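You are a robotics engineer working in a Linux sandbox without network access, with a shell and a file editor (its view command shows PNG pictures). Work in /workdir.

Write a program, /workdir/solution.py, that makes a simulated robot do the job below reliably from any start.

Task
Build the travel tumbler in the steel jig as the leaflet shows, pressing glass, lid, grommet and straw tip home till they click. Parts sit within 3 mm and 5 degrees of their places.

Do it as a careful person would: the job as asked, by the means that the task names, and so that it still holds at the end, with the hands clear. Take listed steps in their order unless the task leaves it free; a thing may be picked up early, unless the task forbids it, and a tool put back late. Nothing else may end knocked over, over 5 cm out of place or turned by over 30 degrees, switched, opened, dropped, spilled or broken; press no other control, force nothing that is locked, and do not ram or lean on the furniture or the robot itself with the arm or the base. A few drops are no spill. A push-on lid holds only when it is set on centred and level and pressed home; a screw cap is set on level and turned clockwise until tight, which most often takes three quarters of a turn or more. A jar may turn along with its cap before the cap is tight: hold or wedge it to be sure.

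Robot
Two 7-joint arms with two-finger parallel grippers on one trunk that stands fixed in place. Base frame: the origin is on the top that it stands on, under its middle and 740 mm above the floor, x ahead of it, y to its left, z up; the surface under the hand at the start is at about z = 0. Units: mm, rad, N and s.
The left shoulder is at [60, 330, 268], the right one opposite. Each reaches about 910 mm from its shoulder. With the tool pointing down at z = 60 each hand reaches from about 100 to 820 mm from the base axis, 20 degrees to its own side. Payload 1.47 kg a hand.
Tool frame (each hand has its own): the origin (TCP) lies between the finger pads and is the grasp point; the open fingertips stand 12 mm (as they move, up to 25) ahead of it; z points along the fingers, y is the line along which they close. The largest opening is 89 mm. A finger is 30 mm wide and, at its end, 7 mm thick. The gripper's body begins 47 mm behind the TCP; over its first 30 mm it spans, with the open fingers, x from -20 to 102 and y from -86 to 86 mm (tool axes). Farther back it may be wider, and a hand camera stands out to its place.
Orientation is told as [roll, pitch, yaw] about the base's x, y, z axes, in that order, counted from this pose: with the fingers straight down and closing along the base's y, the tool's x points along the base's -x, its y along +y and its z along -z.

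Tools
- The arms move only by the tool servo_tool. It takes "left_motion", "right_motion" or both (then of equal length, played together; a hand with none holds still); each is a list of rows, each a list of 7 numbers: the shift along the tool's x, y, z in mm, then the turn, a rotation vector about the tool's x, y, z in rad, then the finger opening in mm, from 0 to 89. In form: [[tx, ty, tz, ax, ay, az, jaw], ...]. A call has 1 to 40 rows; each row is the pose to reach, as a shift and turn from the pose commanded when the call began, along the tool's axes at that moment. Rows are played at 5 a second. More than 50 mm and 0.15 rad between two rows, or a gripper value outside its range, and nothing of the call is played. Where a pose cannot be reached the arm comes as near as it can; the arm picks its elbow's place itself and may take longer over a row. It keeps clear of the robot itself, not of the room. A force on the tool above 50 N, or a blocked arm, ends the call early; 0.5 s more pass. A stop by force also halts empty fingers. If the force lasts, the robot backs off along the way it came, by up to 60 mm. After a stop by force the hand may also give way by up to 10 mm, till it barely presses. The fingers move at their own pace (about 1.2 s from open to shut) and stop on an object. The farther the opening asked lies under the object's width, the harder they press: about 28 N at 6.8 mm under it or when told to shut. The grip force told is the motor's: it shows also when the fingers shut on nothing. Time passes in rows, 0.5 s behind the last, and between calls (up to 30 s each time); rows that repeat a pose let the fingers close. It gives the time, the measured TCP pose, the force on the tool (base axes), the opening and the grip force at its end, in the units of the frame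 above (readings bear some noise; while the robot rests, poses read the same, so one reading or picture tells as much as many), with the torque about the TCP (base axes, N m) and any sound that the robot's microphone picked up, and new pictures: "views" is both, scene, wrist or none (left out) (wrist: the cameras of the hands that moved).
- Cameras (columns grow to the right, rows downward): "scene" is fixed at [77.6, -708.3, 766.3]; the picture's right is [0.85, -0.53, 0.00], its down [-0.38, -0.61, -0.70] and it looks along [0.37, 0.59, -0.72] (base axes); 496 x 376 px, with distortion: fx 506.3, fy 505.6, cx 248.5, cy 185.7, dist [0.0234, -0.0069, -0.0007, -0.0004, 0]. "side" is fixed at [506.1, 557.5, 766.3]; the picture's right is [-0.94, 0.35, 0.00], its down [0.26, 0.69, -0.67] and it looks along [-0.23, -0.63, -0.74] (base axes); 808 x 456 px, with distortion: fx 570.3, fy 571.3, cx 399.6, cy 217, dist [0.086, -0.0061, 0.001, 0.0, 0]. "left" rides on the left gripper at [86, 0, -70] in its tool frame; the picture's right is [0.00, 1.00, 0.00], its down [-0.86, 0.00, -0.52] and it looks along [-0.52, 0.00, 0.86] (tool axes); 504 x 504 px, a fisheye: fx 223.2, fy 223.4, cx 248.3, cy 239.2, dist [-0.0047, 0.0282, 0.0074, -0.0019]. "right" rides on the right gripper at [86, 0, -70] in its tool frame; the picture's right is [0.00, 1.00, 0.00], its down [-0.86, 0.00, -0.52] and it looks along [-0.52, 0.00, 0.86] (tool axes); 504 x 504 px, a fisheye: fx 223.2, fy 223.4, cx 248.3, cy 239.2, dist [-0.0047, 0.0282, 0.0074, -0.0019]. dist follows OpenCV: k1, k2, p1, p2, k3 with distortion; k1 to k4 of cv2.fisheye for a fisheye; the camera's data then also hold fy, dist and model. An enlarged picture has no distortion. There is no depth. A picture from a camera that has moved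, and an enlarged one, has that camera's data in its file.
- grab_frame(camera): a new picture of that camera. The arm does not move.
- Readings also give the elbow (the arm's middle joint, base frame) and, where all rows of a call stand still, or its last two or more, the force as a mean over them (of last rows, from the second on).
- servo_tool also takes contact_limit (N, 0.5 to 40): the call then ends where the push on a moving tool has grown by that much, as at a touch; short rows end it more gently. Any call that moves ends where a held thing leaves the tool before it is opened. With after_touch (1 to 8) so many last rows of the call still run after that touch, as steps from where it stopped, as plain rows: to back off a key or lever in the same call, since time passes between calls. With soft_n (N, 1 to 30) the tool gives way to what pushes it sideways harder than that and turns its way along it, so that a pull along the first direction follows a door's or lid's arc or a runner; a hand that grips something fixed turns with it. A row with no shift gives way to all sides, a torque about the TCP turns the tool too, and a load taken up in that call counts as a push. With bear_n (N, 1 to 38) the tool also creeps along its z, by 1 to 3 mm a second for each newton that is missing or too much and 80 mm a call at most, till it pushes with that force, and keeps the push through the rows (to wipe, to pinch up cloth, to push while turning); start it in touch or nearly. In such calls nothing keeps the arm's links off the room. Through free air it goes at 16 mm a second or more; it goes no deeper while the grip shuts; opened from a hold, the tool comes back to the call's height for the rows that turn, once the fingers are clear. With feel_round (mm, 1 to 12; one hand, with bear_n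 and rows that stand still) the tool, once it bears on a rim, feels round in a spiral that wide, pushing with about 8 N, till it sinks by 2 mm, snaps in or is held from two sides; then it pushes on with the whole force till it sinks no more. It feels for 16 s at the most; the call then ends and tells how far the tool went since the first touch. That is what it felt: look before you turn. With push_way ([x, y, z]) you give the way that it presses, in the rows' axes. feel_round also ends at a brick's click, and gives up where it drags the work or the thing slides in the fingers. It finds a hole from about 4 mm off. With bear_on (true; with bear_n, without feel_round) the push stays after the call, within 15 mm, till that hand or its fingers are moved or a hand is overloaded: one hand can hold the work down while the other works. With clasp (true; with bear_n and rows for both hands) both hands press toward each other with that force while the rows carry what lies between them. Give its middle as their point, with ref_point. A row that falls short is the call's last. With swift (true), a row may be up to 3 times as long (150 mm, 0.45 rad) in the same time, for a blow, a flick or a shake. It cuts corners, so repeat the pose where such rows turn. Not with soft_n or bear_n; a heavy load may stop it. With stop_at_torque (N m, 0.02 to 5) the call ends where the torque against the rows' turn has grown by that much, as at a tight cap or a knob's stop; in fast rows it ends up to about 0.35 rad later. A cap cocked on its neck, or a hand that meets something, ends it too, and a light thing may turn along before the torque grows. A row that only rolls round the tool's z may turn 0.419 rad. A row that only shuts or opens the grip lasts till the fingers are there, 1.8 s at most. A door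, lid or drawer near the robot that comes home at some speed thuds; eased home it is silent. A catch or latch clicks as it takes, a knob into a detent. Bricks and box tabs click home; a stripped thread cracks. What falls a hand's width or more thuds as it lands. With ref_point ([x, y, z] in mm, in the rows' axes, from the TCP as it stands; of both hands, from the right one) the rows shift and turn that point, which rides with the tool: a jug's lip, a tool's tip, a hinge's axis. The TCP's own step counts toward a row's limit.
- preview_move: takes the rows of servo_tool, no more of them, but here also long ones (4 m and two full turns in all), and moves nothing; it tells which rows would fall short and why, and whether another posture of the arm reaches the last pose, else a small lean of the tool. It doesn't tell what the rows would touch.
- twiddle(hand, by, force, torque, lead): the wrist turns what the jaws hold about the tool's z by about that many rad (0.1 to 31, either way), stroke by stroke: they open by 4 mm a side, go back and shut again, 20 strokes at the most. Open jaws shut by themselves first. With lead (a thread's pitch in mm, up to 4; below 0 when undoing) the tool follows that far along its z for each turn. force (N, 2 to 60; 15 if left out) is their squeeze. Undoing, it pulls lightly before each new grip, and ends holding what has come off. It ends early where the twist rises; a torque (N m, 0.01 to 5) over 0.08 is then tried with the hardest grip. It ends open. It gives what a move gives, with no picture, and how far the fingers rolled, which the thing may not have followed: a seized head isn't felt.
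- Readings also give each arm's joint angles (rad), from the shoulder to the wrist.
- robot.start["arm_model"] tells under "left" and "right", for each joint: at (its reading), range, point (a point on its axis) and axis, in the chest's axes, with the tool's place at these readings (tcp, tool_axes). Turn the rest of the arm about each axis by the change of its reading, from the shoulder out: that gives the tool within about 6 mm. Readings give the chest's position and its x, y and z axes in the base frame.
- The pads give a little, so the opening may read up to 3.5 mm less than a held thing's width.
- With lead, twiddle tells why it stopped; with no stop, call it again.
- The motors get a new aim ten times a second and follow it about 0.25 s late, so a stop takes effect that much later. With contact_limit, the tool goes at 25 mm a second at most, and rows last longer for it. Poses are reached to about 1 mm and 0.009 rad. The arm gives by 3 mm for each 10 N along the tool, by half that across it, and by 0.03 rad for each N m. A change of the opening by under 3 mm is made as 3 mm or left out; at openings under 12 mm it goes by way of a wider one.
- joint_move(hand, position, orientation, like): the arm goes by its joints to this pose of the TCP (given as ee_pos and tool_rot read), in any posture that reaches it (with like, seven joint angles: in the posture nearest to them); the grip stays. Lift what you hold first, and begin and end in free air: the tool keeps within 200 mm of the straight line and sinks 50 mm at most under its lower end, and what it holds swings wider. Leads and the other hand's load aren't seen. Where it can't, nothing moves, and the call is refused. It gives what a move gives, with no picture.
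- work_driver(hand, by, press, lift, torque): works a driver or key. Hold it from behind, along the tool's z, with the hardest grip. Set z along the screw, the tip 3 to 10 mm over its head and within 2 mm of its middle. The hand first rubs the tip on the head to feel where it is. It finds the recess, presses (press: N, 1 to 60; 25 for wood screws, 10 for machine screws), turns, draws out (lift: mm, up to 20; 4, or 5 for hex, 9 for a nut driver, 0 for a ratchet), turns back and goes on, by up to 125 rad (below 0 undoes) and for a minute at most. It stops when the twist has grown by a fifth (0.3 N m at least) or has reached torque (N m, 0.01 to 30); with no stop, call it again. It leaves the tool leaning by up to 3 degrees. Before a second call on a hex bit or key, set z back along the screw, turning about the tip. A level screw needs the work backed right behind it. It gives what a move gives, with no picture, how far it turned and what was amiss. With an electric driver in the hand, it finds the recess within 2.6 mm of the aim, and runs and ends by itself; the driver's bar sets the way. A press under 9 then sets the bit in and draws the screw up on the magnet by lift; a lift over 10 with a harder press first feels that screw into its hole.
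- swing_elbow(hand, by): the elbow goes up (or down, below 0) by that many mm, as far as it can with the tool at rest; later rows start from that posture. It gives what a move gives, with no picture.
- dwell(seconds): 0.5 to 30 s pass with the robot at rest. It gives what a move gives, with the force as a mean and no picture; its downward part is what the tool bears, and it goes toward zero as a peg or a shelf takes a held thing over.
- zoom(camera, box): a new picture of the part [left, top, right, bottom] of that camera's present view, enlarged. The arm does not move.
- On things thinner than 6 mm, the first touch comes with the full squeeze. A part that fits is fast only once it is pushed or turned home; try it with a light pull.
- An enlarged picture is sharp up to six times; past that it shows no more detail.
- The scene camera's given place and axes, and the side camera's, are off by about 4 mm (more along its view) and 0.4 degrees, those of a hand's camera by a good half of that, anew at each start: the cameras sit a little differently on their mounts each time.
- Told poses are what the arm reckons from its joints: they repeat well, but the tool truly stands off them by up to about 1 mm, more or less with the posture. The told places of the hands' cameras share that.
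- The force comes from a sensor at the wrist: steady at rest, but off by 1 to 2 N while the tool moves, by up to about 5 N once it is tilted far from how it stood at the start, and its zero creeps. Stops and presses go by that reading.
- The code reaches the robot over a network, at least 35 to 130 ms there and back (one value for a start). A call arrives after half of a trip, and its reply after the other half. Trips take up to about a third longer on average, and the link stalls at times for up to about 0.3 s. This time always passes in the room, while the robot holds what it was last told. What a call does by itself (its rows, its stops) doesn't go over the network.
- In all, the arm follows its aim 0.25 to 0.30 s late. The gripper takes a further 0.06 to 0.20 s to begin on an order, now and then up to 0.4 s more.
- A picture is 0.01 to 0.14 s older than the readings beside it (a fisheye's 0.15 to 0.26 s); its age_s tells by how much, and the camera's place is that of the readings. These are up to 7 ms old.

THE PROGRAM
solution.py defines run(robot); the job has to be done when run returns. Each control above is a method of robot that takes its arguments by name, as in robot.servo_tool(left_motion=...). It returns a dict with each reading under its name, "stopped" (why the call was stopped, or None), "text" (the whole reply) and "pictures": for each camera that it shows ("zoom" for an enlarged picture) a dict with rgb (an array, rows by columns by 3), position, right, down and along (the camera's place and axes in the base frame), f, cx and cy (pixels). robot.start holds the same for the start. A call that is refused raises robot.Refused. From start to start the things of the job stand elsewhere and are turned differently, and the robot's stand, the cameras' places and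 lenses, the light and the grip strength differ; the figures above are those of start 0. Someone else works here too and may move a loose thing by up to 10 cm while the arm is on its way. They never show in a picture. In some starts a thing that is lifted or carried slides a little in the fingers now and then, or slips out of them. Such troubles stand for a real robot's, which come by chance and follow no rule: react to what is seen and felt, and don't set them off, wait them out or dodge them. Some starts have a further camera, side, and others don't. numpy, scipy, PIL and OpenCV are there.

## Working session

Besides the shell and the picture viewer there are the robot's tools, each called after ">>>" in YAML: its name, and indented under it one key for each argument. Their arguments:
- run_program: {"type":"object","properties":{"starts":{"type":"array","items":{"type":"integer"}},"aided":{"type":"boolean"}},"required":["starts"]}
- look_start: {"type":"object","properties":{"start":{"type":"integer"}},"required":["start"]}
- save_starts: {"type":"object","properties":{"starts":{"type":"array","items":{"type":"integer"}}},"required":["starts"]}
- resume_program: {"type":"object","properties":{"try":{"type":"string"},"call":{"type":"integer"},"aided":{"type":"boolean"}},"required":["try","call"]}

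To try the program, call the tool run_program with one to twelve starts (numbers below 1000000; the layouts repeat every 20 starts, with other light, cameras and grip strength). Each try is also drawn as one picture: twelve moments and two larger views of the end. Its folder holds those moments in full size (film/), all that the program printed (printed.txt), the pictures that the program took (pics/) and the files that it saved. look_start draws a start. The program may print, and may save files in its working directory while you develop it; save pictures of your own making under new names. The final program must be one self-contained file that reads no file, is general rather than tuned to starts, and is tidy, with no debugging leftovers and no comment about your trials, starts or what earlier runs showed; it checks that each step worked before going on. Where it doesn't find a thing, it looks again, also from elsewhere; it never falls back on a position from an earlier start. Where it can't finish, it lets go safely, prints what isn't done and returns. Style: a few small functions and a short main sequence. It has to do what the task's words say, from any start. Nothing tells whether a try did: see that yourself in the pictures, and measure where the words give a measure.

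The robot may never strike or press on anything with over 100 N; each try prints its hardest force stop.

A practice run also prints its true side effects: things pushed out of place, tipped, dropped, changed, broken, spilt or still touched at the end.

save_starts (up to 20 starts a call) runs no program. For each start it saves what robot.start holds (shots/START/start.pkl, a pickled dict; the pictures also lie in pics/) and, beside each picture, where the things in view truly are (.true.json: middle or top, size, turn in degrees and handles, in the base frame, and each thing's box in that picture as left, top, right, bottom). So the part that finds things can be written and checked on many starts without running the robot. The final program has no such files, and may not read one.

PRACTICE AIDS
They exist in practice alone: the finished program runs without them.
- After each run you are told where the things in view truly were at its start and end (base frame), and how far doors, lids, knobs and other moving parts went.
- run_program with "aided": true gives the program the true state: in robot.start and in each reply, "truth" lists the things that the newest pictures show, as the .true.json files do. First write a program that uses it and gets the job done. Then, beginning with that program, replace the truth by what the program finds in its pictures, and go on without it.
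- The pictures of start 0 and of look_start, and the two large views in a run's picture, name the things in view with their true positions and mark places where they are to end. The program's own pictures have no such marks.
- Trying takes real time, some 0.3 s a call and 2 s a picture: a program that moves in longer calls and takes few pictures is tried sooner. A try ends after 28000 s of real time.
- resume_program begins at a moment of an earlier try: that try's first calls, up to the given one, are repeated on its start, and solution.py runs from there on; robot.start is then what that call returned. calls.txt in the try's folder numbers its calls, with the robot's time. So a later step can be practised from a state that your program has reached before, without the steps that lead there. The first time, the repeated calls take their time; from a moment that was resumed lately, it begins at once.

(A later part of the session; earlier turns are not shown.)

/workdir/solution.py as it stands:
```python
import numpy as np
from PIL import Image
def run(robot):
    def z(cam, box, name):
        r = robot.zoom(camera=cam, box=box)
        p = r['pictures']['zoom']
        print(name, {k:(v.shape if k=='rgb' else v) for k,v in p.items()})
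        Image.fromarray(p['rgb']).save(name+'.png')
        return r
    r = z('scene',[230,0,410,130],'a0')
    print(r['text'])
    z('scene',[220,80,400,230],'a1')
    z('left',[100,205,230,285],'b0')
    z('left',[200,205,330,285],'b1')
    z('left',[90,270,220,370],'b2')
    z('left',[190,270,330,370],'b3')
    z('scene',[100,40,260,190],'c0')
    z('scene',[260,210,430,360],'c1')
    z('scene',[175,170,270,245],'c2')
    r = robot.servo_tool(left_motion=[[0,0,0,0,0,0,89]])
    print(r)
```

>>> run_program:
  starts: [2]
  aided: true

```text
start 2: the program ran to its end; ended at 3 s after 10 calls; force stops 0; side effects: none; picture: runs/002_start2/film.png
truly, at the start (base frame, mm): steel jig middle [278.0, 48.0, 11.0], turned -41.0 degrees; silicone boot middle [286.0, 234.0, 19.0], turned 100.0 degrees; cork band middle [394.0, 252.0, 26.0], turned 100.0 degrees; carry ring middle [270.0, 325.0, 11.0], turned 160.0 degrees; long steel straw middle [391.0, -249.0, 103.0], turned 88.0 degrees; slim tumbler glass middle [379.0, 345.0, 70.0], turned 100.0 degrees; tumbler lid middle [393.0, -157.0, 19.0], turned 88.0 degrees; straw grommet middle [283.0, -154.0, 15.0], turned 88.0 degrees; straw tip middle [281.0, -246.0, 21.0], turned 88.0 degrees; tumbler leaflet middle [591.0, 15.0, 133.0], turned -85.0 degrees; red lid tray middle [337.0, -202.0, 15.0], turned -92.0 degrees; red body tray middle [332.0, 289.0, 7.0], turned -80.0 degrees; tea towel middle [490.0, -499.0, 23.0], its own corners [[623.0, -412.0, 22.0], [606.0, -496.0, 1.0], [393.0, -536.0, 1.0], [514.0, -472.0, 45.0]], 24% lying open
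truly, at the end (base frame, mm): steel jig middle [278.0, 48.0, 11.0], turned -41.0 degrees; silicone boot middle [286.0, 234.0, 19.0], turned 100.0 degrees; cork band middle [394.0, 252.0, 26.0], turned 100.0 degrees; carry ring middle [270.0, 325.0, 11.0], turned 160.0 degrees; long steel straw middle [391.0, -249.0, 103.0], turned 88.0 degrees; slim tumbler glass middle [379.0, 345.0, 70.0], turned 100.0 degrees; tumbler lid middle [393.0, -157.0, 19.0], turned 88.0 degrees; straw grommet middle [283.0, -154.0, 15.0], turned 88.0 degrees; straw tip middle [281.0, -246.0, 21.0], turned 88.0 degrees; tumbler leaflet middle [591.0, 15.0, 133.0], turned -85.0 degrees; red lid tray middle [337.0, -202.0, 15.0], turned -92.0 degrees; red body tray middle [332.0, 289.0, 7.0], turned -80.0 degrees; tea towel middle [490.0, -499.0, 23.0], its own corners [[623.0, -412.0, 22.0], [606.0, -496.0, 1.0], [393.0, -536.0, 1.0], [514.0, -472.0, 45.0]], 24% lying open
.4, 338.2], 'right_tool_rot': [0.002, 0.0, 0.002], 'right_ft_force': [0.0, 0.1, 0.0], 'right_mean force': [-0.02, 0.04, -0.01], 'right_torque': [-0.01, 0.0, 0.0], 'right_finger_gap': 88.8, 'right_grip_force': 0.1, 'right_joint angles': [1.285, -0.775, -0.712, 2.173, -0.475, 1.602, -2.428], 'right_elbow': [42.8, -509.1, 505.0], "left joints allow a turn about the tool's z of": [0.698, -5.76], 'chest position': [0.1, -0.1, 267.9], 'chest axes': [[1.0, 0.0, 0.0], [0.0, 1.0, 0.0], [0.0, 0.0, 1.0]], 'truth': [{'name': 'steel jig', 'centre': [278.0, 48.0, 11.0], 'size': [110.0, 110.0, 22.0], 'yaw': -41.0, 'tilt': 0, 'foot_top_z': [0.0, 22.0]}, {'name': 'silicone boot', 'centre': [286.0, 234.0, 19.0], 'size': [59.0, 59.0, 28.0], 'yaw': 100.0, 'tilt': 0, 'foot_top_z': [5.0, 33.0]}, {'name': 'cork band', 'centre': [394.0, 252.0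, 26.0], 'size': [57.0, 57.0, 42.0], 'yaw': 100.0, 'tilt': 0, 'foot_top_z': [5.0, 47.0]}, {'name': 'carry ring', 'centre': [270.0, 325.0, 11.0], 'size': [80.0, 57.0, 12.0], 'yaw': 160.0, 'tilt': 0, 'foot_top_z': [5.0, 17.0]}, {'name': 'long steel straw', 'centre': [391.0, -249.0, 103.0], 'size': [8.0, 8.0, 195.0], 'yaw': 88.0, 'tilt': 0, 'foot_top_z': [5.0, 200.0]}, {'name': 'slim tumbler glass', 'centre': [379.0, 345.0, 70.0], 'size': [53.0, 53.0, 130.0], 'yaw': 100.0, 'tilt': 0, 'foot_top_z': [5.0, 135.0]}, {'name': 'tumbler lid', 'centre': [393.0, -157.0, 19.0], 'size': [55.0, 55.0, 27.0], 'yaw': 88.0, 'tilt': 0, 'foot_top_z': [5.0, 32.0]}, {'name': 'straw grommet', 'centre': [283.0, -154.0, 15.0], 'size': [25.0, 24.0, 19.0], 'yaw': 88.0, 'tilt': 0, 'foot_top_z': [5.0, 24.0]}, {'name': 'straw tip', 'centre': [281.0, -246.0, 21.0], 'size': [15.0, 15.0, 32.0], 'yaw': 88.0, 'tilt': 0, 'foot_top_z': [5.0, 37.0]}, {'name': 'tumbler leaflet', 'centre': [591.0, 15.0, 133.0], 'size': [420.0, 193.0, 265.0], 'yaw': -85.0, 'tilt': 0, 'foot_top_z': [0.0, 265.0]}, {'name': 'red lid tray', 'centre': [337.0, -202.0, 15.0], 'size': [210.0, 230.0, 29.0], 'yaw': -92.0, 'tilt': 0, 'foot_top_z': [0.0, 29.0]}, {'name': 'red body tray', 'centre': [332.0, 289.0, 7.0], 'size': [210.0, 230.0, 14.0], 'yaw': -80.0, 'tilt': 0, 'foot_top_z': [0.0, 14.0]}, {'name': 'tea towel', 'centre': [490.0, -499.0, 23.0], 'corners': [[405.0, -429.0, 17.0], [401.0, -611.0, 15.0], [600.0, -509.0, 9.0], [623.0, -412.0, 22.0]], 'top_z': 64.0, 'own_corners': [[623.0, -412.0, 22.0], [606.0, -496.0, 1.0], [393.0, -536.0, 1.0], [514.0, -472.0, 45.0]], 'lies_open': 0.24}], 'pictures': {}}
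```

```bash
cd /workdir && ls -R runs/002_start2; cut -c1-1500 runs/002_start2/printed.txt; cat runs/002_start2/calls.txt
```

```text
runs/002_start2:
a0.png
a1.png
b0.png
b1.png
b2.png
b3.png
c0.png
c1.png
c2.png
calls.txt
film
film.png
pics
printed.txt
solution.py

runs/002_start2/film:
00_0s.png
01_0s.png
02_0s.png
03_0s.png
04_0s.png
05_0s.png
06_3s.png
07_3s.png
08_3s.png
09_3s.png
10_3s.png
11_3s.png

runs/002_start2/pics:
000_left.json
000_left.png
000_right.json
000_right.png
000_scene.json
000_scene.png
000_side.json
000_side.png
001_zoom.json
001_zoom.png
002_zoom.json
002_zoom.png
003_zoom.json
003_zoom.png
004_zoom.json
004_zoom.png
005_zoom.json
005_zoom.png
006_zoom.json
006_zoom.png
007_zoom.json
007_zoom.png
008_zoom.json
008_zoom.png
009_zoom.json
009_zoom.png
a0 {'position': array([ -34.2, -455.9,  773.3]), 'right': array([ 0.8069, -0.5907,  0.    ]), 'down': array([-0.4475, -0.6113, -0.6527]), 'along': array([ 0.3855,  0.5267, -0.7576]), 'f': 1398.0, 'cx': 51.0, 'cy': 520.1, 'age_s': 0.068, 'rgb': (375, 496, 3)}
2.76 times; it has an f, cx and cy of its own
a1 {'position': array([ -34.2, -455.9,  773.3]), 'right': array([ 0.8069, -0.5907,  0.    ]), 'down': array([-0.4475, -0.6113, -0.6527]), 'along': array([ 0.3855,  0.5267, -0.7576]), 'f': 1266.5, 'cx': 94.3, 'cy': 264.2, 'age_s': 0.125, 'rgb': (375, 496, 3)}
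b0 {'position': array([293.6,  98.6, 391.9]), 'right': array([-5.0e-04,  1.0e+00,  2.2e-03]), 'down': array([ 8.566e-01, -7.000e-04,  5.160e-01]), 'along': array([ 0.516 ,  0.0022, -0.8566]), 'f': 710.1, 'cx': 562.1, 'cy': 229.3, 'age_s': 0.22, 'rgb': (504, 504, 3)}
b1 {'position': array([293.7,  98.6, 391.9]), 'right': array([-8.0e-04,  1.0e+00,  2.1e-03]), 'down': array([ 8.566e-01, -5.000e-04,  5.160e-01]), 'along': array([ 0.516 ,  0.0022, -0.8566]), 'f': 822.7, 'cx': 183.6, 'cy': 228.9, 'age_s': 0.212, 'rgb': (504, 504, 3)}
b2 {'position': array([293.7,  98.6, 391.9]), 'right': array([-8.0e-04,  1.0e+00,  2.1e-03]), 'down': array([ 8.566e-01, -4.000e-04,  5.160e-01]), 'along': array([ 0.516 ,  0.0022, -0.8566]), 'f': 592.9, 'cx': 580.0, 'cy': -29.2, 'age_s': 0.237, 'rgb': (504, 504, 3)}
b3 {'position': array([293.7,  98.6, 391.9]), 'right': array([-8.0e-04,  1.0e+00,  2.1e-03]), 'down': array([ 8.566e-01, -4.000e-04,  5.160e-01]), 'along': array([ 0.516 ,  0.0022, -0.8566]), 'f': 683.2, 'cx': 206.6, 'cy': -33.4, 'age_s': 0.219, 'rgb': (504, 504, 3)}
c0 {'position': array([ -34.2, -455.9,  773.3]), 'right': array([ 0.8069, -0.5907,  0.    ]), 'down': array([-0.4475, -0.6113, -0.6527]), 'along': array([ 0.3855,  0.5267, -0.7576]), 'f': 1267.8, 'cx': 419.0, 'cy': 364.3, 'age_s': 0.082, 'rgb': (375, 496, 3)}
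c1 {'position': array([ -34.2, -455.9,  773.3]), 'right': array([ 0.8069, -0.5907,  0.    ]), 'down': array([-0.4475, -0.6113, -0.6527]), 'along': array([ 0.3855,  0.5267, -0.7576]), 'f': 1267.1, 'cx': 6.9, 'cy': -60.9, 'age_s': 0.071, 'rgb': (375, 496, 3)}
c2 {'position': array([ -34.2, -455.9,  773.3]), 'right': array([ 0.8069, -0.5907,  0.    ]), 'down': array([-0.4475, -0.6113, -0.6527]), 'along': array([ 0.3855,  0.5267, -0.7576]), 'f': 2528.8, 'cx': 377.7, 'cy': 78.6, 'age_s': 0.08, 'rgb': (375, 496, 3)}
{'stopped': None, 'text': "time_s: 2.9\nleft_ee_pos: [378.8, 97.7, 320.8]\nleft_tool_rot: [0.0, 0.002, 0.0]\nleft_ft_force: [0.1, 0.1, -0.1]\nleft_mean force: [0.0, 0.0, -0.01]\nleft_torque: [-0.02, 0.02, 0.0]\nleft_finger_gap: 88.8\nleft_grip_force: 0.0\nleft_joint angles: [0.857, -0.293, -0.195, 2.068, -0.058, 1.363, -2.461]\nleft_elbow: [45.1, 363.0, 562.9]\nright_ee_pos: [380.3, -262.4, 338.2]\nright_tool_rot: [0.002, 0.0, 0.002]\nright_ft_force: [0.0, 0.1, 0.0]\nright_mean force: [-0.02, 0.04, -0.01]\nright_torque: [-0.01, 0.0, 0.0]\nright_finger_gap: 88.8\nright_grip_force: 0.1\nright_joint angles: [1.285, -0.775, -0.712, 2.173, -0.475, 1.602, -2.428]\nright_elbow: [42.8, -509.1, 505.0]\nleft joints allow a turn about the tool's z of: [0.698, -5.76]\nchest position: [0.1, -0.1, 267.9]\nchest axes: [[1.0, 0.0, 0.0], [0.0, 1.0, 0.0], [0.0, 0.0, 1.0]]", 'time_s': 2.9, 'left_ee_pos': [378.8, 97.7, 320.8], 'left_tool_rot': [0.0, 0.002, 0.0], 'left_ft_force': [0.1, 0.1, -0.1], 'left_mean force': [0.0, 0.0, -0.01], 'left_torque': [-0.02, 0.02, 0.0], 'left_finger_gap': 88.8, 'left_grip_force': 0.0, 'left_joint angles': [0.857, -0.293, -0.195, 2.068, -0.058, 1.363, -2.461], 'left_elbow': [45.1, 363.0, 562.9], 'right_ee_pos': [380.3, -262.4, 338.2], 'right_tool_rot': [0.002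, 0.0, 0.002], 'right_ft_force': [0.0, 0.1, 0.0], 'right_mean force': [-0.02, 0.04, -0.01], 'right_torque': [-0.01, 0.0, 0.0], 'right_finger_gap': 88.8, 'right_grip_force': 0.1, 'right_joint angles': [1.285, -0
1 0.1 s zoom
2 0.3 s zoom
3 0.5 s zoom
4 0.8 s zoom
5 1.0 s zoom
6 1.3 s zoom
7 1.5 s zoom
8 1.7 s zoom
9 1.9 s zoom
10 2.9 s servo_tool
```

```bash
cd /workdir && python3 -c "
from PIL import Image
d='runs/002_start2/'
M=Image.new('RGB',(1512,1008+376))
for j,n in enumerate(['b1','b0']): M.paste(Image.open(d+n+'.png').rotate(180),(j*504,504))
for j,n in enumerate(['b3','b2']): M.paste(Image.open(d+n+'.png').rotate(180),(j*504,0))
M.paste(Image.open(d+'a0.png'),(1008,0));M.paste(Image.open(d+'a1.png'),(1008,504))
for j,n in enumerate(['c0','c1','c2']): M.paste(Image.open(d+n+'.png'),(j*504,1008))
M.save('tmp/a.png')
"
```

```text
(no output)
```

View /workdir/tmp/a.png

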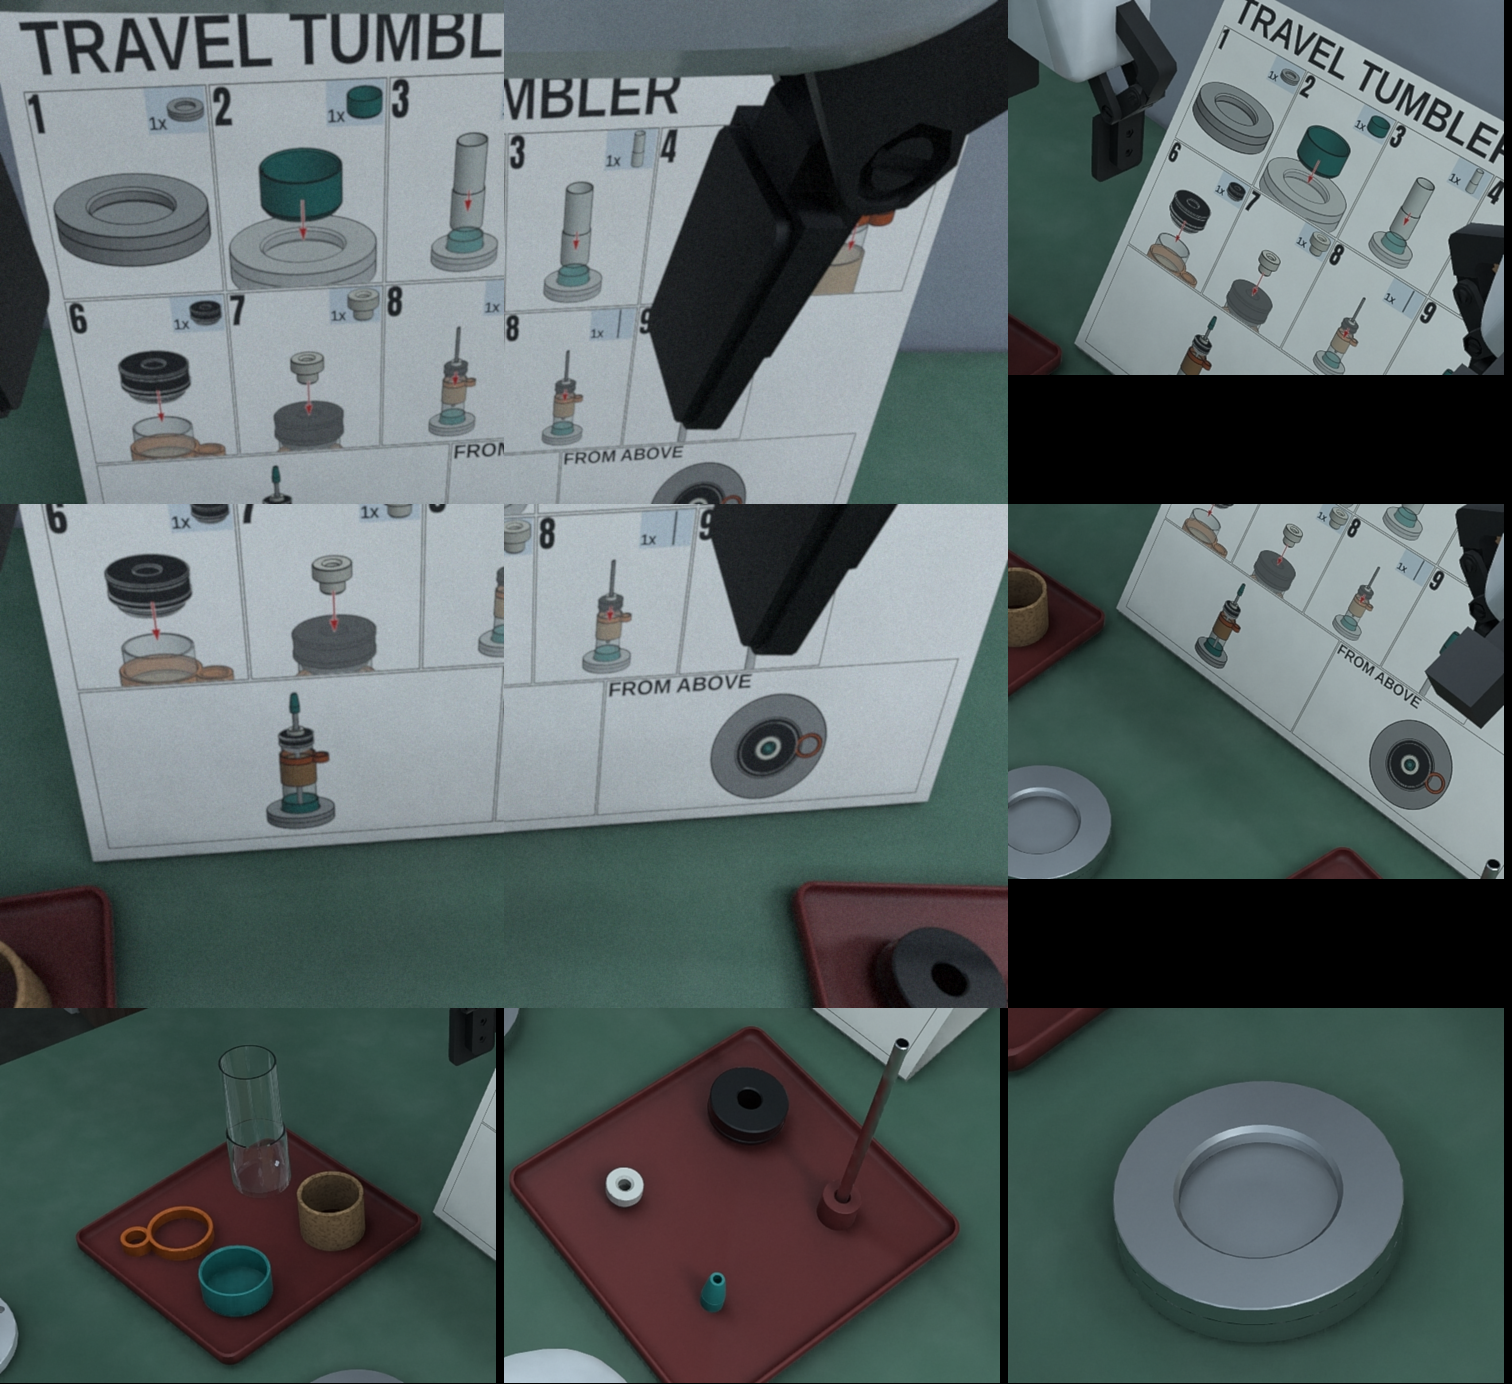

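```bash
mkdir -p /workdir/dev && cd /workdir && cat > dev/base.py <<'EOF'
import numpy as np, cv2, pickle, time
from PIL import Image
from scipy.spatial.transform import Rotation as Rot
np.set_printoptions(precision=2, suppress=True, linewidth=200)
R0 = np.diag([-1., 1., -1.])
def down(yaw, pitch=0, roll=0): return Rot.from_euler('ZYX', [yaw, pitch, roll]).as_matrix() @ R0
class Arm:
    def __init__(s, robot, name, st):
        s.robot, s.name, s.st = robot, name, st
        s.jaw = min(89, round(st['r'][name+'_finger_gap']))
    def get(s, k): return s.st['r'][s.name+'_'+k]
    @property
    def p(s): return np.array(s.get('ee_pos'))
    @property
    def R(s): return Rot.from_euler('xyz', s.get('tool_rot')).as_matrix() @ R0
    def rows(s, rows, **kw):
        r = s.robot.servo_tool(**{s.name+'_motion': [[float(x) for x in row] for row in rows]}, **kw)
        s.st['r'] = r
        s.jaw = rows[-1][6]
        return r
    def go(s, p=None, R=None, jaw=None, step=35, hold=1, **kw):
        p = s.p if p is None else np.array(p, float)
        R = s.R if R is None else R
        jaw = s.jaw if jaw is None else jaw
        d = s.R.T @ (p - s.p); w = Rot.from_matrix(s.R.T @ R).as_rotvec()
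        n = int(min(40-hold, max(1, np.ceil(np.linalg.norm(d)/step), np.ceil(np.linalg.norm(w)/0.12))))
        rows = [[*(d*t), *(w*t), jaw] for t in np.arange(1, n+1)/n]
        return s.rows(rows + [rows[-1]]*hold, **kw)
    def show(s, tag=''):
        r = s.st['r']
        extra = {k: v for k, v in r.items() if not k.startswith(('left_', 'right_', 'chest', 'left joints', 'right joints')) and k not in ('text', 'pictures', 'truth', 'time_s', 'arm_model') and v is not None}
        print(f"{tag:14s} t={r['time_s']} p={s.get('ee_pos')} r={s.get('tool_rot')} F={s.get('ft_force')} T={s.get('torque')} gap={s.get('finger_gap')} g={s.get('grip_force')}", extra or '')
def project(c, P):
    P = np.atleast_2d(P) - c['position']
    x, y, z = P @ c['right'], P @ c['down'], P @ c['along']
    if c.get('model') == 'fisheye':
        r = np.hypot(x, y); th = np.arctan2(r, z); k = c['dist']
        s = th*(1+k[0]*th**2+k[1]*th**4+k[2]*th**6+k[3]*th**8)/np.maximum(r, 1e-9)
        x, y = x*s, y*s
    else:
        x, y = x/z, y/z
        if 'dist' in c:
            k1, k2, p1, p2, k3 = c['dist']; r2 = x*x+y*y; g = 1+k1*r2+k2*r2**2+k3*r2**3
            x, y = x*g+2*p1*x*y+p2*(r2+2*x*x), y*g+p1*(r2+2*y*y)+2*p2*x*y
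    return np.stack([c['f']*x+c['cx'], c.get('fy', c['f'])*y+c['cy']], -1)
def zoom_at(robot, cam, c, centre, half):
    P = np.array(centre) + np.array([[a, b, d] for a in (-1, 1) for b in (-1, 1) for d in (-1, 1)])*half
    uv = project(c, P); lo, hi = uv.min(0), uv.max(0)
    h, w = c['rgb'].shape[:2]
    box = [int(max(0, lo[0])), int(max(0, lo[1])), int(min(w, hi[0])), int(min(h, hi[1]))]
    return robot.zoom(camera=cam, box=box)['pictures']['zoom']
def save(pic, name):
    Image.fromarray(pic['rgb']).save(name+'.png')
def truth(r): return {t['name']: t for t in r['truth']}
EOF
cat > dev/p1.py <<'EOF'
def run(robot):
    st = {'r': robot.start}
    L, Rr = Arm(robot, 'left', st), Arm(robot, 'right', st)
    T = truth(robot.start)
    lf = np.array(T['tumbler leaflet']['centre'])
    L.go([lf[0]-230, lf[1]+10, 300], down(0, -0.45)); L.show('leaf')
    c = robot.grab_frame(camera='left')['pictures']['left']; save(c, 'leaf')
    k = 0
    for box in ([150,150,260,260],[250,150,360,260],[120,220,230,330],[200,220,310,330],[280,220,390,330]):
        save(robot.zoom(camera='left', box=box)['pictures']['zoom'], f'leaf{k}'); k += 1
    for arm, names in ((L, ['steel jig','silicone boot','carry ring','cork band','slim tumbler glass']), (Rr, ['straw grommet','tumbler lid','straw tip','long steel straw'])):
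        for n in names:
            t = T[n]; c = np.array(t['centre'])
            z = 170 if arm is L else 232
            arm.go([c[0], c[1], 260], down(0)); arm.show(n)
            if n in ('steel jig','silicone boot','carry ring'): z = 100
            if n in ('straw grommet', 'straw tip'): z = 90
            arm.go([c[0], c[1], z], down(0)); arm.show(n)
            arm.go([c[0], c[1], z], down(0)); arm.show(n)
            pic = robot.grab_frame(camera=arm.name)['pictures'][arm.name]; save(pic, n.split()[-1]+'_w')
            save(zoom_at(robot, arm.name, pic, c, np.array(t['size'])/2+2), n.split()[-1])
            arm.go([c[0], c[1], 260], down(0))
    for n in ['steel jig','silicone boot','carry ring','cork band','slim tumbler glass','straw grommet','tumbler lid','straw tip']:
        t = T[n]
        save(zoom_at(robot, 'scene', robot.start['pictures']['scene'], t['centre'], np.array(t['size'])/2), n.split()[-1]+'_s')
EOF
cat dev/base.py dev/p1.py > solution.py
```

```text
(no output)
```

>>> run_program:
  starts: [5]
  aided: true

```text
start 5: the program ran to its end; ended at 65 s after 69 calls; force stops 0; side effects: none; picture: runs/003_start5/film.png
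truly, at the start (base frame, mm): steel jig middle [362.0, 47.0, 11.0], turned -152.0 degrees; silicone boot middle [290.0, 215.0, 19.0], turned 85.0 degrees; cork band middle [400.0, 206.0, 26.0], turned 85.0 degrees; carry ring middle [298.0, 307.0, 11.0], turned 145.0 degrees; long steel straw middle [391.0, -257.0, 103.0], turned 87.0 degrees; slim tumbler glass middle [407.0, 300.0, 70.0], turned 85.0 degrees; tumbler lid middle [395.0, -165.0, 19.0], turned 87.0 degrees; straw grommet middle [285.0, -160.0, 15.0], turned 87.0 degrees; straw tip middle [281.0, -252.0, 21.0], turned 87.0 degrees; red lid tray middle [338.0, -210.0, 15.0], turned -93.0 degrees; tumbler leaflet middle [592.0, 63.0, 133.0], turned -90.0 degrees; red body tray middle [349.0, 257.0, 7.0], turned -95.0 degrees; tea towel middle [490.0, -499.0, 23.0], its own corners [[623.0, -412.0, 22.0], [606.0, -496.0, 1.0], [393.0, -536.0, 1.0], [514.0, -472.0, 45.0]], 24% lying open
truly, at the end (base frame, mm): steel jig middle [362.0, 47.0, 11.0], turned -152.0 degrees; silicone boot middle [290.0, 215.0, 19.0], turned 85.0 degrees; cork band middle [400.0, 206.0, 26.0], turned 85.0 degrees; carry ring middle [298.0, 307.0, 11.0], turned 145.0 degrees; long steel straw middle [391.0, -257.0, 103.0], turned 87.0 degrees; slim tumbler glass middle [407.0, 300.0, 70.0], turned 85.0 degrees; tumbler lid middle [395.0, -165.0, 19.0], turned 87.0 degrees; straw grommet middle [285.0, -160.0, 15.0], turned 87.0 degrees; straw tip middle [281.0, -252.0, 21.0], turned 87.0 degrees; red lid tray middle [338.0, -210.0, 15.0], turned -93.0 degrees; red body tray middle [349.0, 257.0, 7.0], turned -95.0 degrees; tumbler leaflet middle [592.0, 63.0, 133.0], turned -90.0 degrees; tea towel middle [490.0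, -499.0, 23.0], its own corners [[623.0, -412.0, 22.0], [606.0, -496.0, 1.0], [393.0, -536.0, 1.0], [514.0, -472.0, 45.0]], 24% lying open
 306.9, 100.0] r=[0.003, -0.002, 0.002] F=[0.0, -0.1, 0.0] T=[0.01, 0.0, 0.0] gap=88.7 g=0.1 
carry ring     t=22.3 p=[298.5, 306.9, 100.1] r=[0.003, -0.002, 0.002] F=[0.1, -0.1, 0.0] T=[0.01, 0.03, 0.0] gap=88.7 g=0.0 
cork band      t=26.6 p=[400.5, 206.0, 260.1] r=[0.0, 0.002, 0.004] F=[0.0, 0.0, 0.0] T=[0.0, 0.01, 0.0] gap=88.7 g=0.0 
cork band      t=28.1 p=[400.0, 206.0, 169.9] r=[-0.005, -0.002, -0.005] F=[0.1, -0.1, 0.2] T=[0.02, 0.02, 0.0] gap=88.7 g=0.1 
cork band      t=29.2 p=[399.9, 205.9, 170.0] r=[0.007, -0.002, 0.004] F=[0.1, -0.1, 0.1] T=[0.01, 0.01, 0.0] gap=88.7 g=0.1 
slim tumbler glass t=32.7 p=[406.9, 300.3, 259.8] r=[-0.004, 0.0, 0.002] F=[0.0, -0.1, -0.1] T=[0.02, -0.01, 0.0] gap=88.7 g=0.1 
slim tumbler glass t=34.3 p=[406.8, 300.1, 170.2] r=[0.005, -0.002, 0.002] F=[0.1, -0.2, 0.0] T=[0.03, 0.02, 0.0] gap=88.7 g=0.1 
slim tumbler glass t=35.4 p=[406.8, 300.3, 170.0] r=[-0.002, 0.005, 0.002] F=[0.0, -0.2, -0.1] T=[0.04, 0.0, 0.01] gap=88.7 g=0.0 
straw grommet  t=39.1 p=[284.8, -160.3, 260.2] r=[0.002, 0.0, -0.002] F=[-0.2, 0.2, 0.0] T=[-0.03, -0.03, 0.0] gap=88.7 g=0.0 
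straw grommet  t=40.9 p=[285.2, -160.0, 90.1] r=[0.002, 0.0, -0.003] F=[-0.1, 0.0, 0.1] T=[0.0, 0.0, 0.0] gap=88.7 g=0.1 
straw grommet  t=42.0 p=[285.1, -160.1, 90.0] r=[0.002, 0.0, 0.007] F=[0.0, 0.0, 0.1] T=[0.0, 0.01, 0.01] gap=88.7 g=0.0 
tumbler lid    t=46.1 p=[395.5, -166.1, 259.6] r=[-0.005, 0.002, -0.005] F=[-0.2, 0.1, 0.1] T=[-0.04, -0.02, 0.0] gap=88.7 g=0.1 
tumbler lid    t=47.2 p=[394.4, -164.9, 232.0] r=[0.0, -0.003, 0.004] F=[0.0, 0.0, 0.1] T=[-0.01, 0.01, 0.0] gap=88.7 g=0.3 
tumbler lid    t=48.3 p=[396.0, -164.6, 232.0] r=[0.002, -0.003, -0.005] F=[-0.1, 0.1, 0.1] T=[-0.02, -0.01, 0.01] gap=88.7 g=0.1 
straw tip      t=51.8 p=[280.4, -251.7, 260.4] r=[0.002, 0.005, -0.003] F=[0.2, -0.1, 0.1] T=[0.01, 0.03, 0.0] gap=88.7 g=0.0 
straw tip      t=53.6 p=[281.1, -252.0, 90.3] r=[0.0, 0.002, 0.004] F=[0.0, 0.2, 0.1] T=[-0.04, 0.0, 0.0] gap=88.7 g=0.1 
straw tip      t=54.7 p=[281.3, -252.0, 90.3] r=[0.0, 0.0, -0.005] F=[-0.1, 0.2, 0.2] T=[-0.03, -0.01, 0.0] gap=88.7 g=0.0 
long steel straw t=58.8 p=[391.2, -257.0, 259.4] r=[0.002, 0.004, 0.002] F=[0.0, 0.2, 0.0] T=[-0.03, 0.01, 0.0] gap=88.7 g=0.1 
long steel straw t=59.8 p=[390.6, -256.9, 231.9] r=[0.002, 0.004, 0.0] F=[0.0, -0.1, 0.3] T=[0.01, 0.0, 0.01] gap=88.7 g=0.0 
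long steel straw t=60.9 p=[391.4, -257.5, 231.7] r=[-0.003, -0.003, 0.002] F=[-0.1, 0.0, 0.2] T=[-0.01, 0.0, 0.0] gap=88.7 g=0.1
```

```bash
cd /workdir && cat > dev/mont.py <<'EOF'
import sys
from PIL import Image
# usage: mont.py out cols scale files...
out, cols, sc = sys.argv[1], int(sys.argv[2]), float(sys.argv[3])
ims = []
for f in sys.argv[4:]:
    rot = f.endswith('@')
    im = Image.open(f.rstrip('@')).convert('RGB')
    if rot: im = im.rotate(180)
    ims.append(im.resize((int(im.width*sc), int(im.height*sc)), Image.LANCZOS))
W, H = max(i.width for i in ims), max(i.height for i in ims)
M = Image.new('RGB', (W*cols, H*((len(ims)+cols-1)//cols)))
for j, im in enumerate(ims): M.paste(im, (j%cols*W, j//cols*H))
M.save(out)
EOF
d=runs/003_start5; python3 dev/mont.py tmp/a.png 3 1 $d/leaf.png@ $d/leaf{0,1,2,3,4}.png@;  python3 dev/mont.py tmp/b.png 3 0.9 $d/{jig,boot,ring,band,glass,grommet,lid,tip,straw}.png@; head -12 $d/printed.txt
```

```text
leaf           t=1.6 p=[361.8, 73.1, 299.8] r=[0.0, -0.446, 0.002] F=[0.1, 0.5, 0.1] T=[-0.07, 0.02, -0.04] gap=88.7 g=0.1 
steel jig      t=5.1 p=[362.3, 46.5, 260.3] r=[-0.002, -0.002, -0.005] F=[-0.2, 0.2, 0.2] T=[-0.03, -0.02, 0.01] gap=88.7 g=0.1 
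steel jig      t=7.0 p=[362.7, 47.1, 99.8] r=[0.0, 0.002, 0.004] F=[0.0, 0.0, 0.2] T=[0.01, 0.0, 0.0] gap=88.7 g=0.2 
steel jig      t=8.0 p=[361.9, 47.7, 99.8] r=[0.0, 0.002, 0.004] F=[0.1, -0.1, 0.0] T=[0.02, 0.01, 0.0] gap=88.7 g=0.1 
silicone boot  t=12.5 p=[289.6, 214.7, 259.9] r=[0.005, -0.005, -0.004] F=[0.1, 0.0, -0.1] T=[-0.01, 0.02, 0.0] gap=88.7 g=0.0 
silicone boot  t=14.4 p=[289.3, 215.4, 100.3] r=[0.002, 0.005, 0.003] F=[0.0, -0.1, 0.2] T=[0.02, 0.0, 0.0] gap=88.7 g=0.2 
silicone boot  t=15.5 p=[290.4, 214.5, 100.3] r=[-0.003, -0.004, 0.003] F=[0.0, 0.0, 0.0] T=[0.0, -0.01, 0.01] gap=88.7 g=0.1 
carry ring     t=19.3 p=[297.6, 306.9, 259.8] r=[-0.002, 0.005, 0.003] F=[0.2, -0.1, 0.0] T=[0.02, 0.03, 0.0] gap=88.7 g=0.1 
carry ring     t=21.2 p=[298.5, 306.9, 100.0] r=[0.003, -0.002, 0.002] F=[0.0, -0.1, 0.0] T=[0.01, 0.0, 0.0] gap=88.7 g=0.1 
carry ring     t=22.3 p=[298.5, 306.9, 100.1] r=[0.003, -0.002, 0.002] F=[0.1, -0.1, 0.0] T=[0.01, 0.03, 0.0] gap=88.7 g=0.0 
cork band      t=26.6 p=[400.5, 206.0, 260.1] r=[0.0, 0.002, 0.004] F=[0.0, 0.0, 0.0] T=[0.0, 0.01, 0.0] gap=88.7 g=0.0 
cork band      t=28.1 p=[400.0, 206.0, 169.9] r=[-0.005, -0.002, -0.005] F=[0.1, -0.1, 0.2] T=[0.02, 0.02, 0.0] gap=88.7 g=0.1 
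```

View /workdir/tmp/a.png

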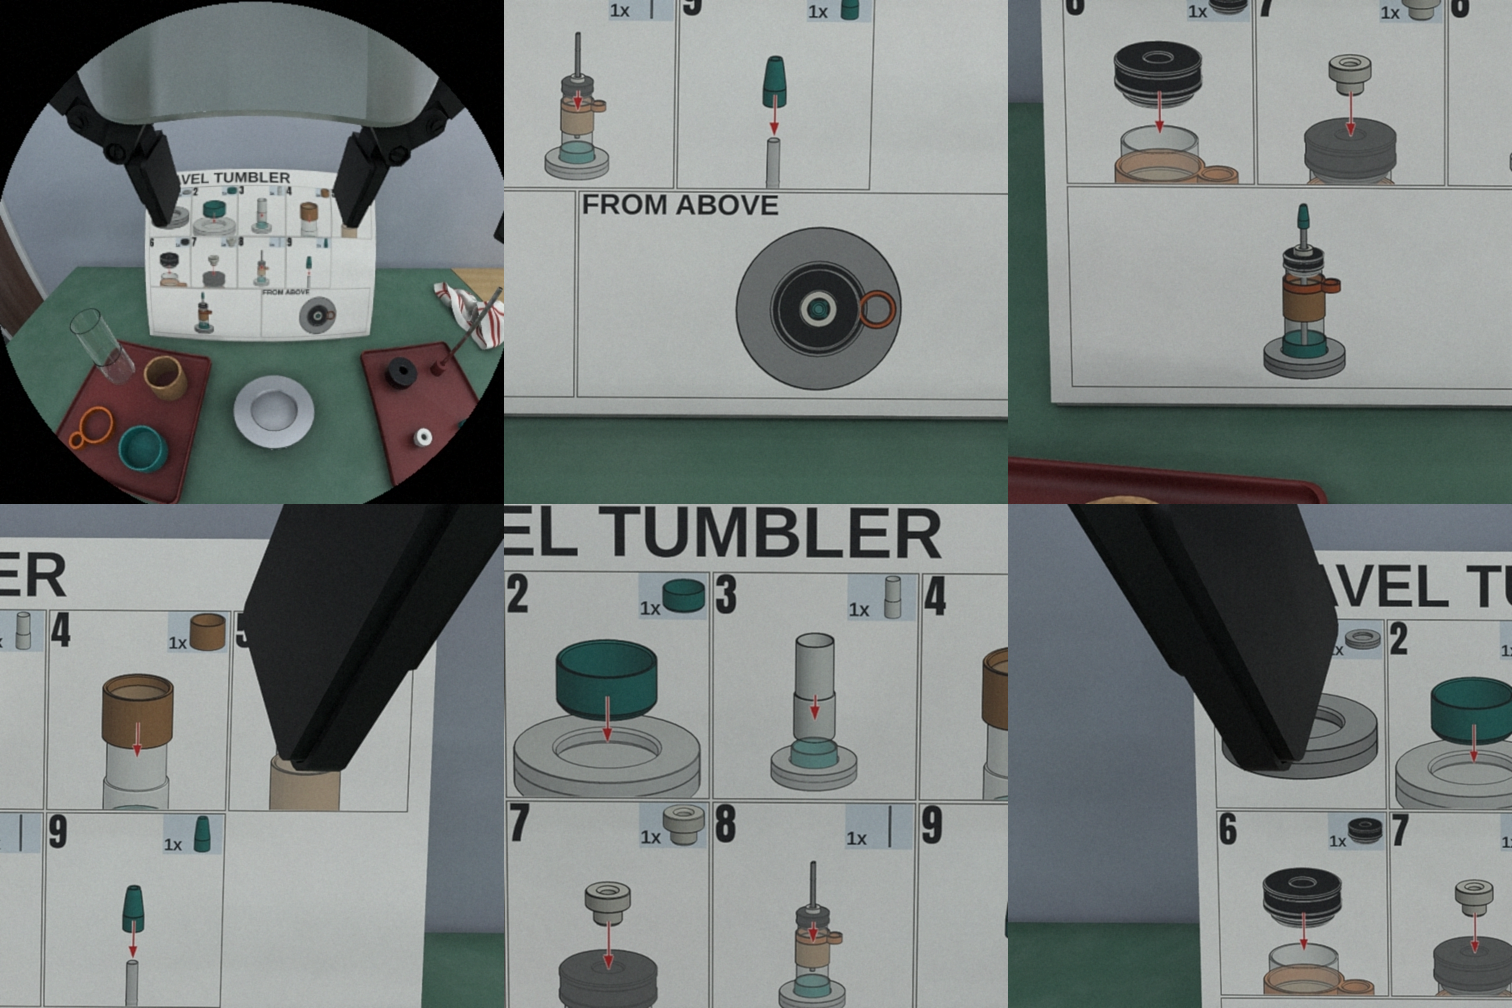

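View /workdir/tmp/b.png

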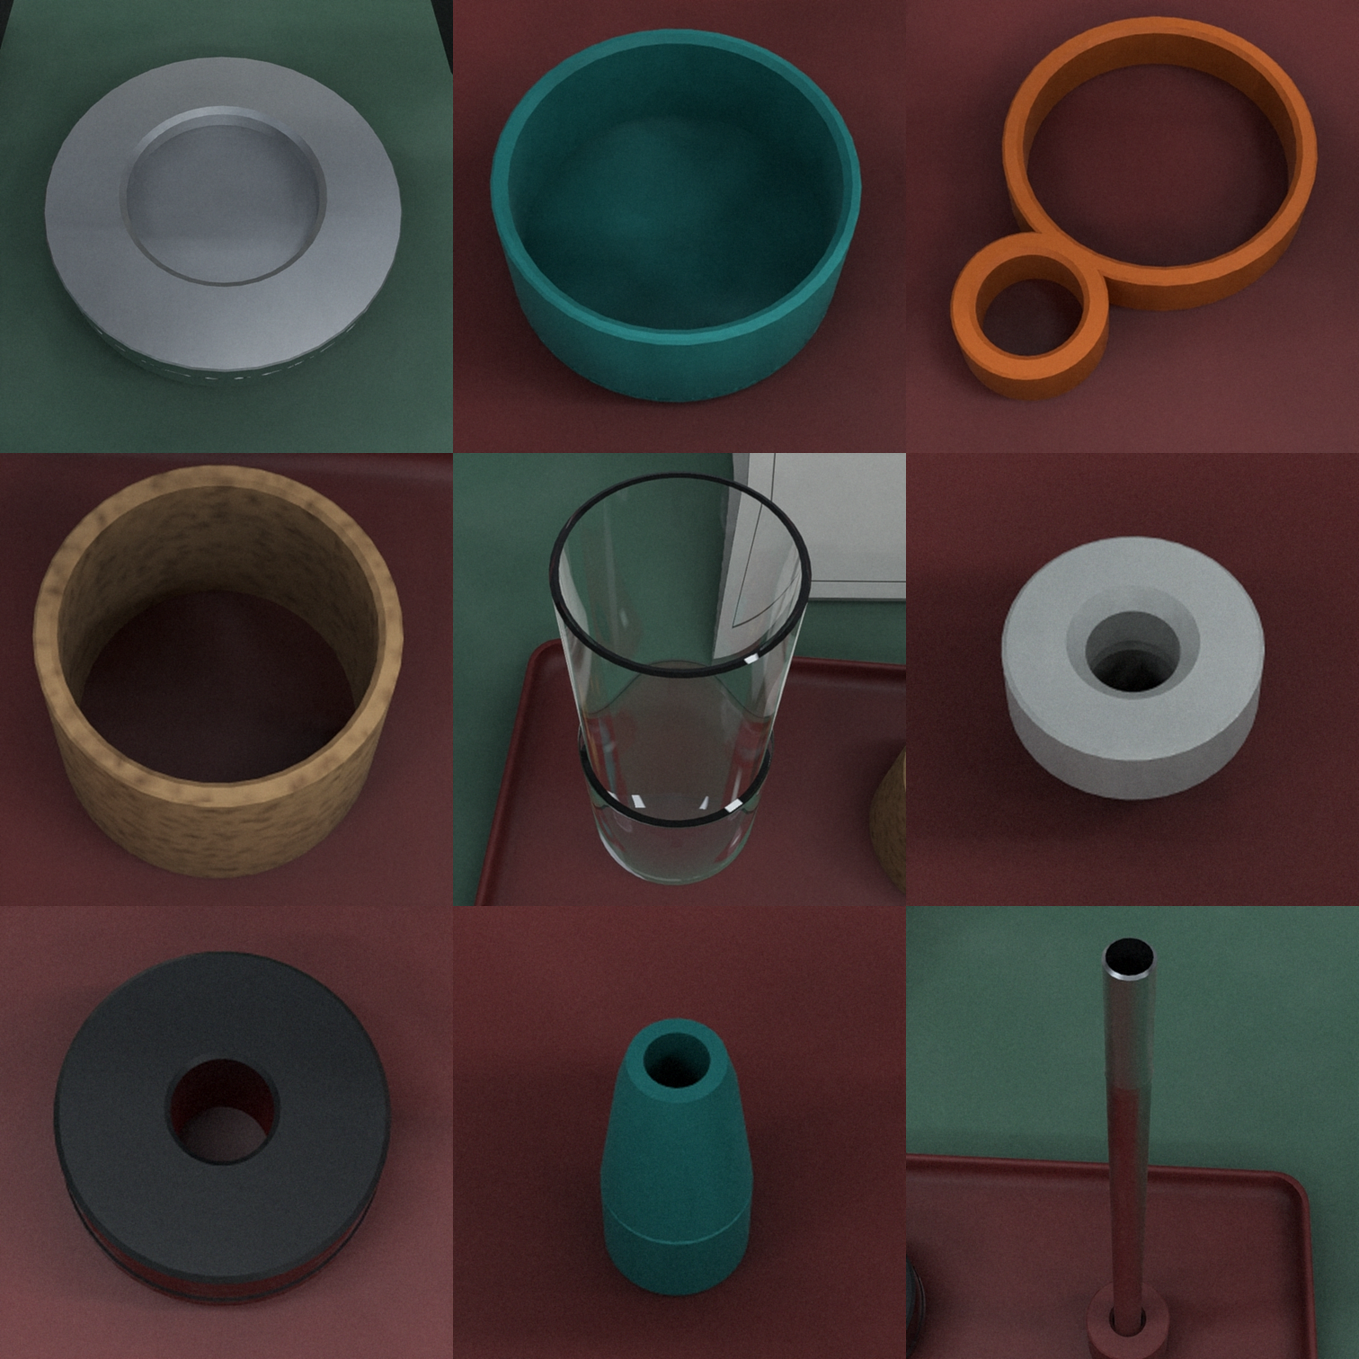

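```bash
cd /workdir && cat > dev/p2.py <<'EOF'
def run(robot):
    st = {'r': robot.start}
    L, Rr = Arm(robot, 'left', st), Arm(robot, 'right', st)
    T = truth(robot.start)
    j = np.array(T['steel jig']['centre'])
    L.go([j[0], j[1], 200], down(0)); L.show('a')
    for k in range(3):
        L.rows([[0,0,0,0,0,0,89]]*2); L.show('still')
    for d in [0.25]*8+[-0.25]*8:
        L.rows([[d,0,0,0,0,0,89]]*2); L.show(f'x {d}')
    for d in [0.5]*4+[-0.5]*4:
        L.rows([[0,d,0,0,0,0,89]]*2); L.show(f'y {d}')
    for d in [20,-20]*5:
        L.rows([[0,0,d/2,0,0,0,89],[0,0,d,0,0,0,89],[0,0,d,0,0,0,89]]); L.show(f'z {d}')
    for d in [0.003]*4+[-0.003]*4:
        L.rows([[0,0,0,0,d,0,89]]*2); L.show(f'ry {d}')
    # fingertip height against opening
    for jaw in (89, 70, 58, 48, 25, 15, 8, 0):
        L.go([j[0]-110, j[1], 40], down(0), jaw=jaw, hold=6)
        L.go([j[0]-110, j[1], 5], down(0), step=1.5, contact_limit=4); L.show(f'touch {jaw}')
        L.go([j[0]-110, j[1], 40], down(0))
        if jaw in (58, 25, 0): save(robot.grab_frame(camera='left')['pictures']['left'], f'j{jaw}')
EOF
cat dev/base.py dev/p2.py > solution.py
```

```text
(no output)
```

>>> run_program:
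  starts: [5]
  aided: true

```text
start 5: the program ran to its end; ended at 108 s after 73 calls; force stops 0; side effects: none; picture: runs/004_start5/film.png
truly, at the start (base frame, mm): steel jig middle [362.0, 47.0, 11.0], turned -152.0 degrees; silicone boot middle [290.0, 215.0, 19.0], turned 85.0 degrees; cork band middle [400.0, 206.0, 26.0], turned 85.0 degrees; carry ring middle [298.0, 307.0, 11.0], turned 145.0 degrees; long steel straw middle [391.0, -257.0, 103.0], turned 87.0 degrees; slim tumbler glass middle [407.0, 300.0, 70.0], turned 85.0 degrees; tumbler lid middle [395.0, -165.0, 19.0], turned 87.0 degrees; straw grommet middle [285.0, -160.0, 15.0], turned 87.0 degrees; straw tip middle [281.0, -252.0, 21.0], turned 87.0 degrees; red lid tray middle [338.0, -210.0, 15.0], turned -93.0 degrees; tumbler leaflet middle [592.0, 63.0, 133.0], turned -90.0 degrees; red body tray middle [349.0, 257.0, 7.0], turned -95.0 degrees; tea towel middle [490.0, -499.0, 23.0], its own corners [[623.0, -412.0, 22.0], [606.0, -496.0, 1.0], [393.0, -536.0, 1.0], [514.0, -472.0, 45.0]], 24% lying open
truly, at the end (base frame, mm): steel jig middle [362.0, 47.0, 11.0], turned -152.0 degrees; silicone boot middle [290.0, 215.0, 19.0], turned 85.0 degrees; cork band middle [400.0, 206.0, 26.0], turned 85.0 degrees; carry ring middle [298.0, 307.0, 11.0], turned 145.0 degrees; long steel straw middle [391.0, -257.0, 103.0], turned 87.0 degrees; slim tumbler glass middle [407.0, 300.0, 70.0], turned 85.0 degrees; tumbler lid middle [395.0, -165.0, 19.0], turned 87.0 degrees; straw grommet middle [285.0, -160.0, 15.0], turned 87.0 degrees; straw tip middle [281.0, -252.0, 21.0], turned 87.0 degrees; red body tray middle [349.0, 257.0, 7.0], turned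 -95.0 degrees; red lid tray middle [338.0, -210.0, 15.0], turned -93.0 degrees; tumbler leaflet middle [592.0, 63.0, 133.0], turned -90.0 degrees; tea towel middle [490.0, -499.0, 23.0], its own corners [[623.0, -412.0, 22.0], [606.0, -496.0, 1.0], [393.0, -536.0, 1.0], [514.0, -472.0, 45.0]], 24% lying open
as far along as the tool got", 'stopped in row 15 (left hand)': "the force on the tool changed by as much as was asked; the commanded pose now lies on the row's line, as far along as the tool got"}
touch 48       t=81.3 p=[252.5, 47.2, 23.3] r=[0.0, 0.0, 0.0] F=[0.0, 0.1, 0.3] T=[-0.01, 0.01, 0.01] gap=47.9 g=0.0 {'stopped': "stopped in row 14 (left hand): the force on the tool changed by as much as was asked; the commanded pose now lies on the row's line, as far along as the tool got", 'stopped in row 14 (left hand)': "the force on the tool changed by as much as was asked; the commanded pose now lies on the row's line, as far along as the tool got"}
touch 25       t=88.0 p=[252.2, 46.9, 25.2] r=[0.0, 0.0, 0.0] F=[0.4, 0.2, 0.7] T=[-0.03, 0.06, 0.0] gap=24.8 g=0.0 {'stopped': "stopped in row 12 (left hand): the force on the tool changed by as much as was asked; the commanded pose now lies on the row's line, as far along as the tool got", 'stopped in row 12 (left hand)': "the force on the tool changed by as much as was asked; the commanded pose now lies on the row's line, as far along as the tool got"}
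touch 15       t=94.5 p=[251.8, 47.3, 25.1] r=[0.0, 0.0, 0.0] F=[0.1, 0.1, 0.3] T=[-0.01, 0.0, 0.0] gap=14.8 g=0.0 {'stopped': "stopped in row 12 (left hand): the force on the tool changed by as much as was asked; the commanded pose now lies on the row's line, as far along as the tool got", 'stopped in row 12 (left hand)': "the force on the tool changed by as much as was asked; the commanded pose now lies on the row's line, as far along as the tool got"}
touch 8        t=100.8 p=[251.7, 47.2, 25.2] r=[0.0, 0.0, 0.009] F=[0.2, -0.1, 0.7] T=[0.02, 0.03, 0.01] gap=8.0 g=0.0 {'stopped': "stopped in row 13 (left hand): the force on the tool changed by as much as was asked; the commanded pose now lies on the row's line, as far along as the tool got", 'stopped in row 13 (left hand)': "the force on the tool changed by as much as was asked; the commanded pose now lies on the row's line, as far along as the tool got"}
touch 0        t=107.1 p=[252.1, 46.9, 24.5] r=[0.0, 0.0, 0.0] F=[0.1, 0.1, 0.7] T=[0.0, 0.03, 0.0] gap=0.0 g=22.9 {'stopped': "stopped in row 13 (left hand): the force on the tool changed by as much as was asked; the commanded pose now lies on the row's line, as far along as the tool got", 'stopped in row 13 (left hand)': "the force on the tool changed by as much as was asked; the commanded pose now lies on the row's line, as far along as the tool got"}
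```

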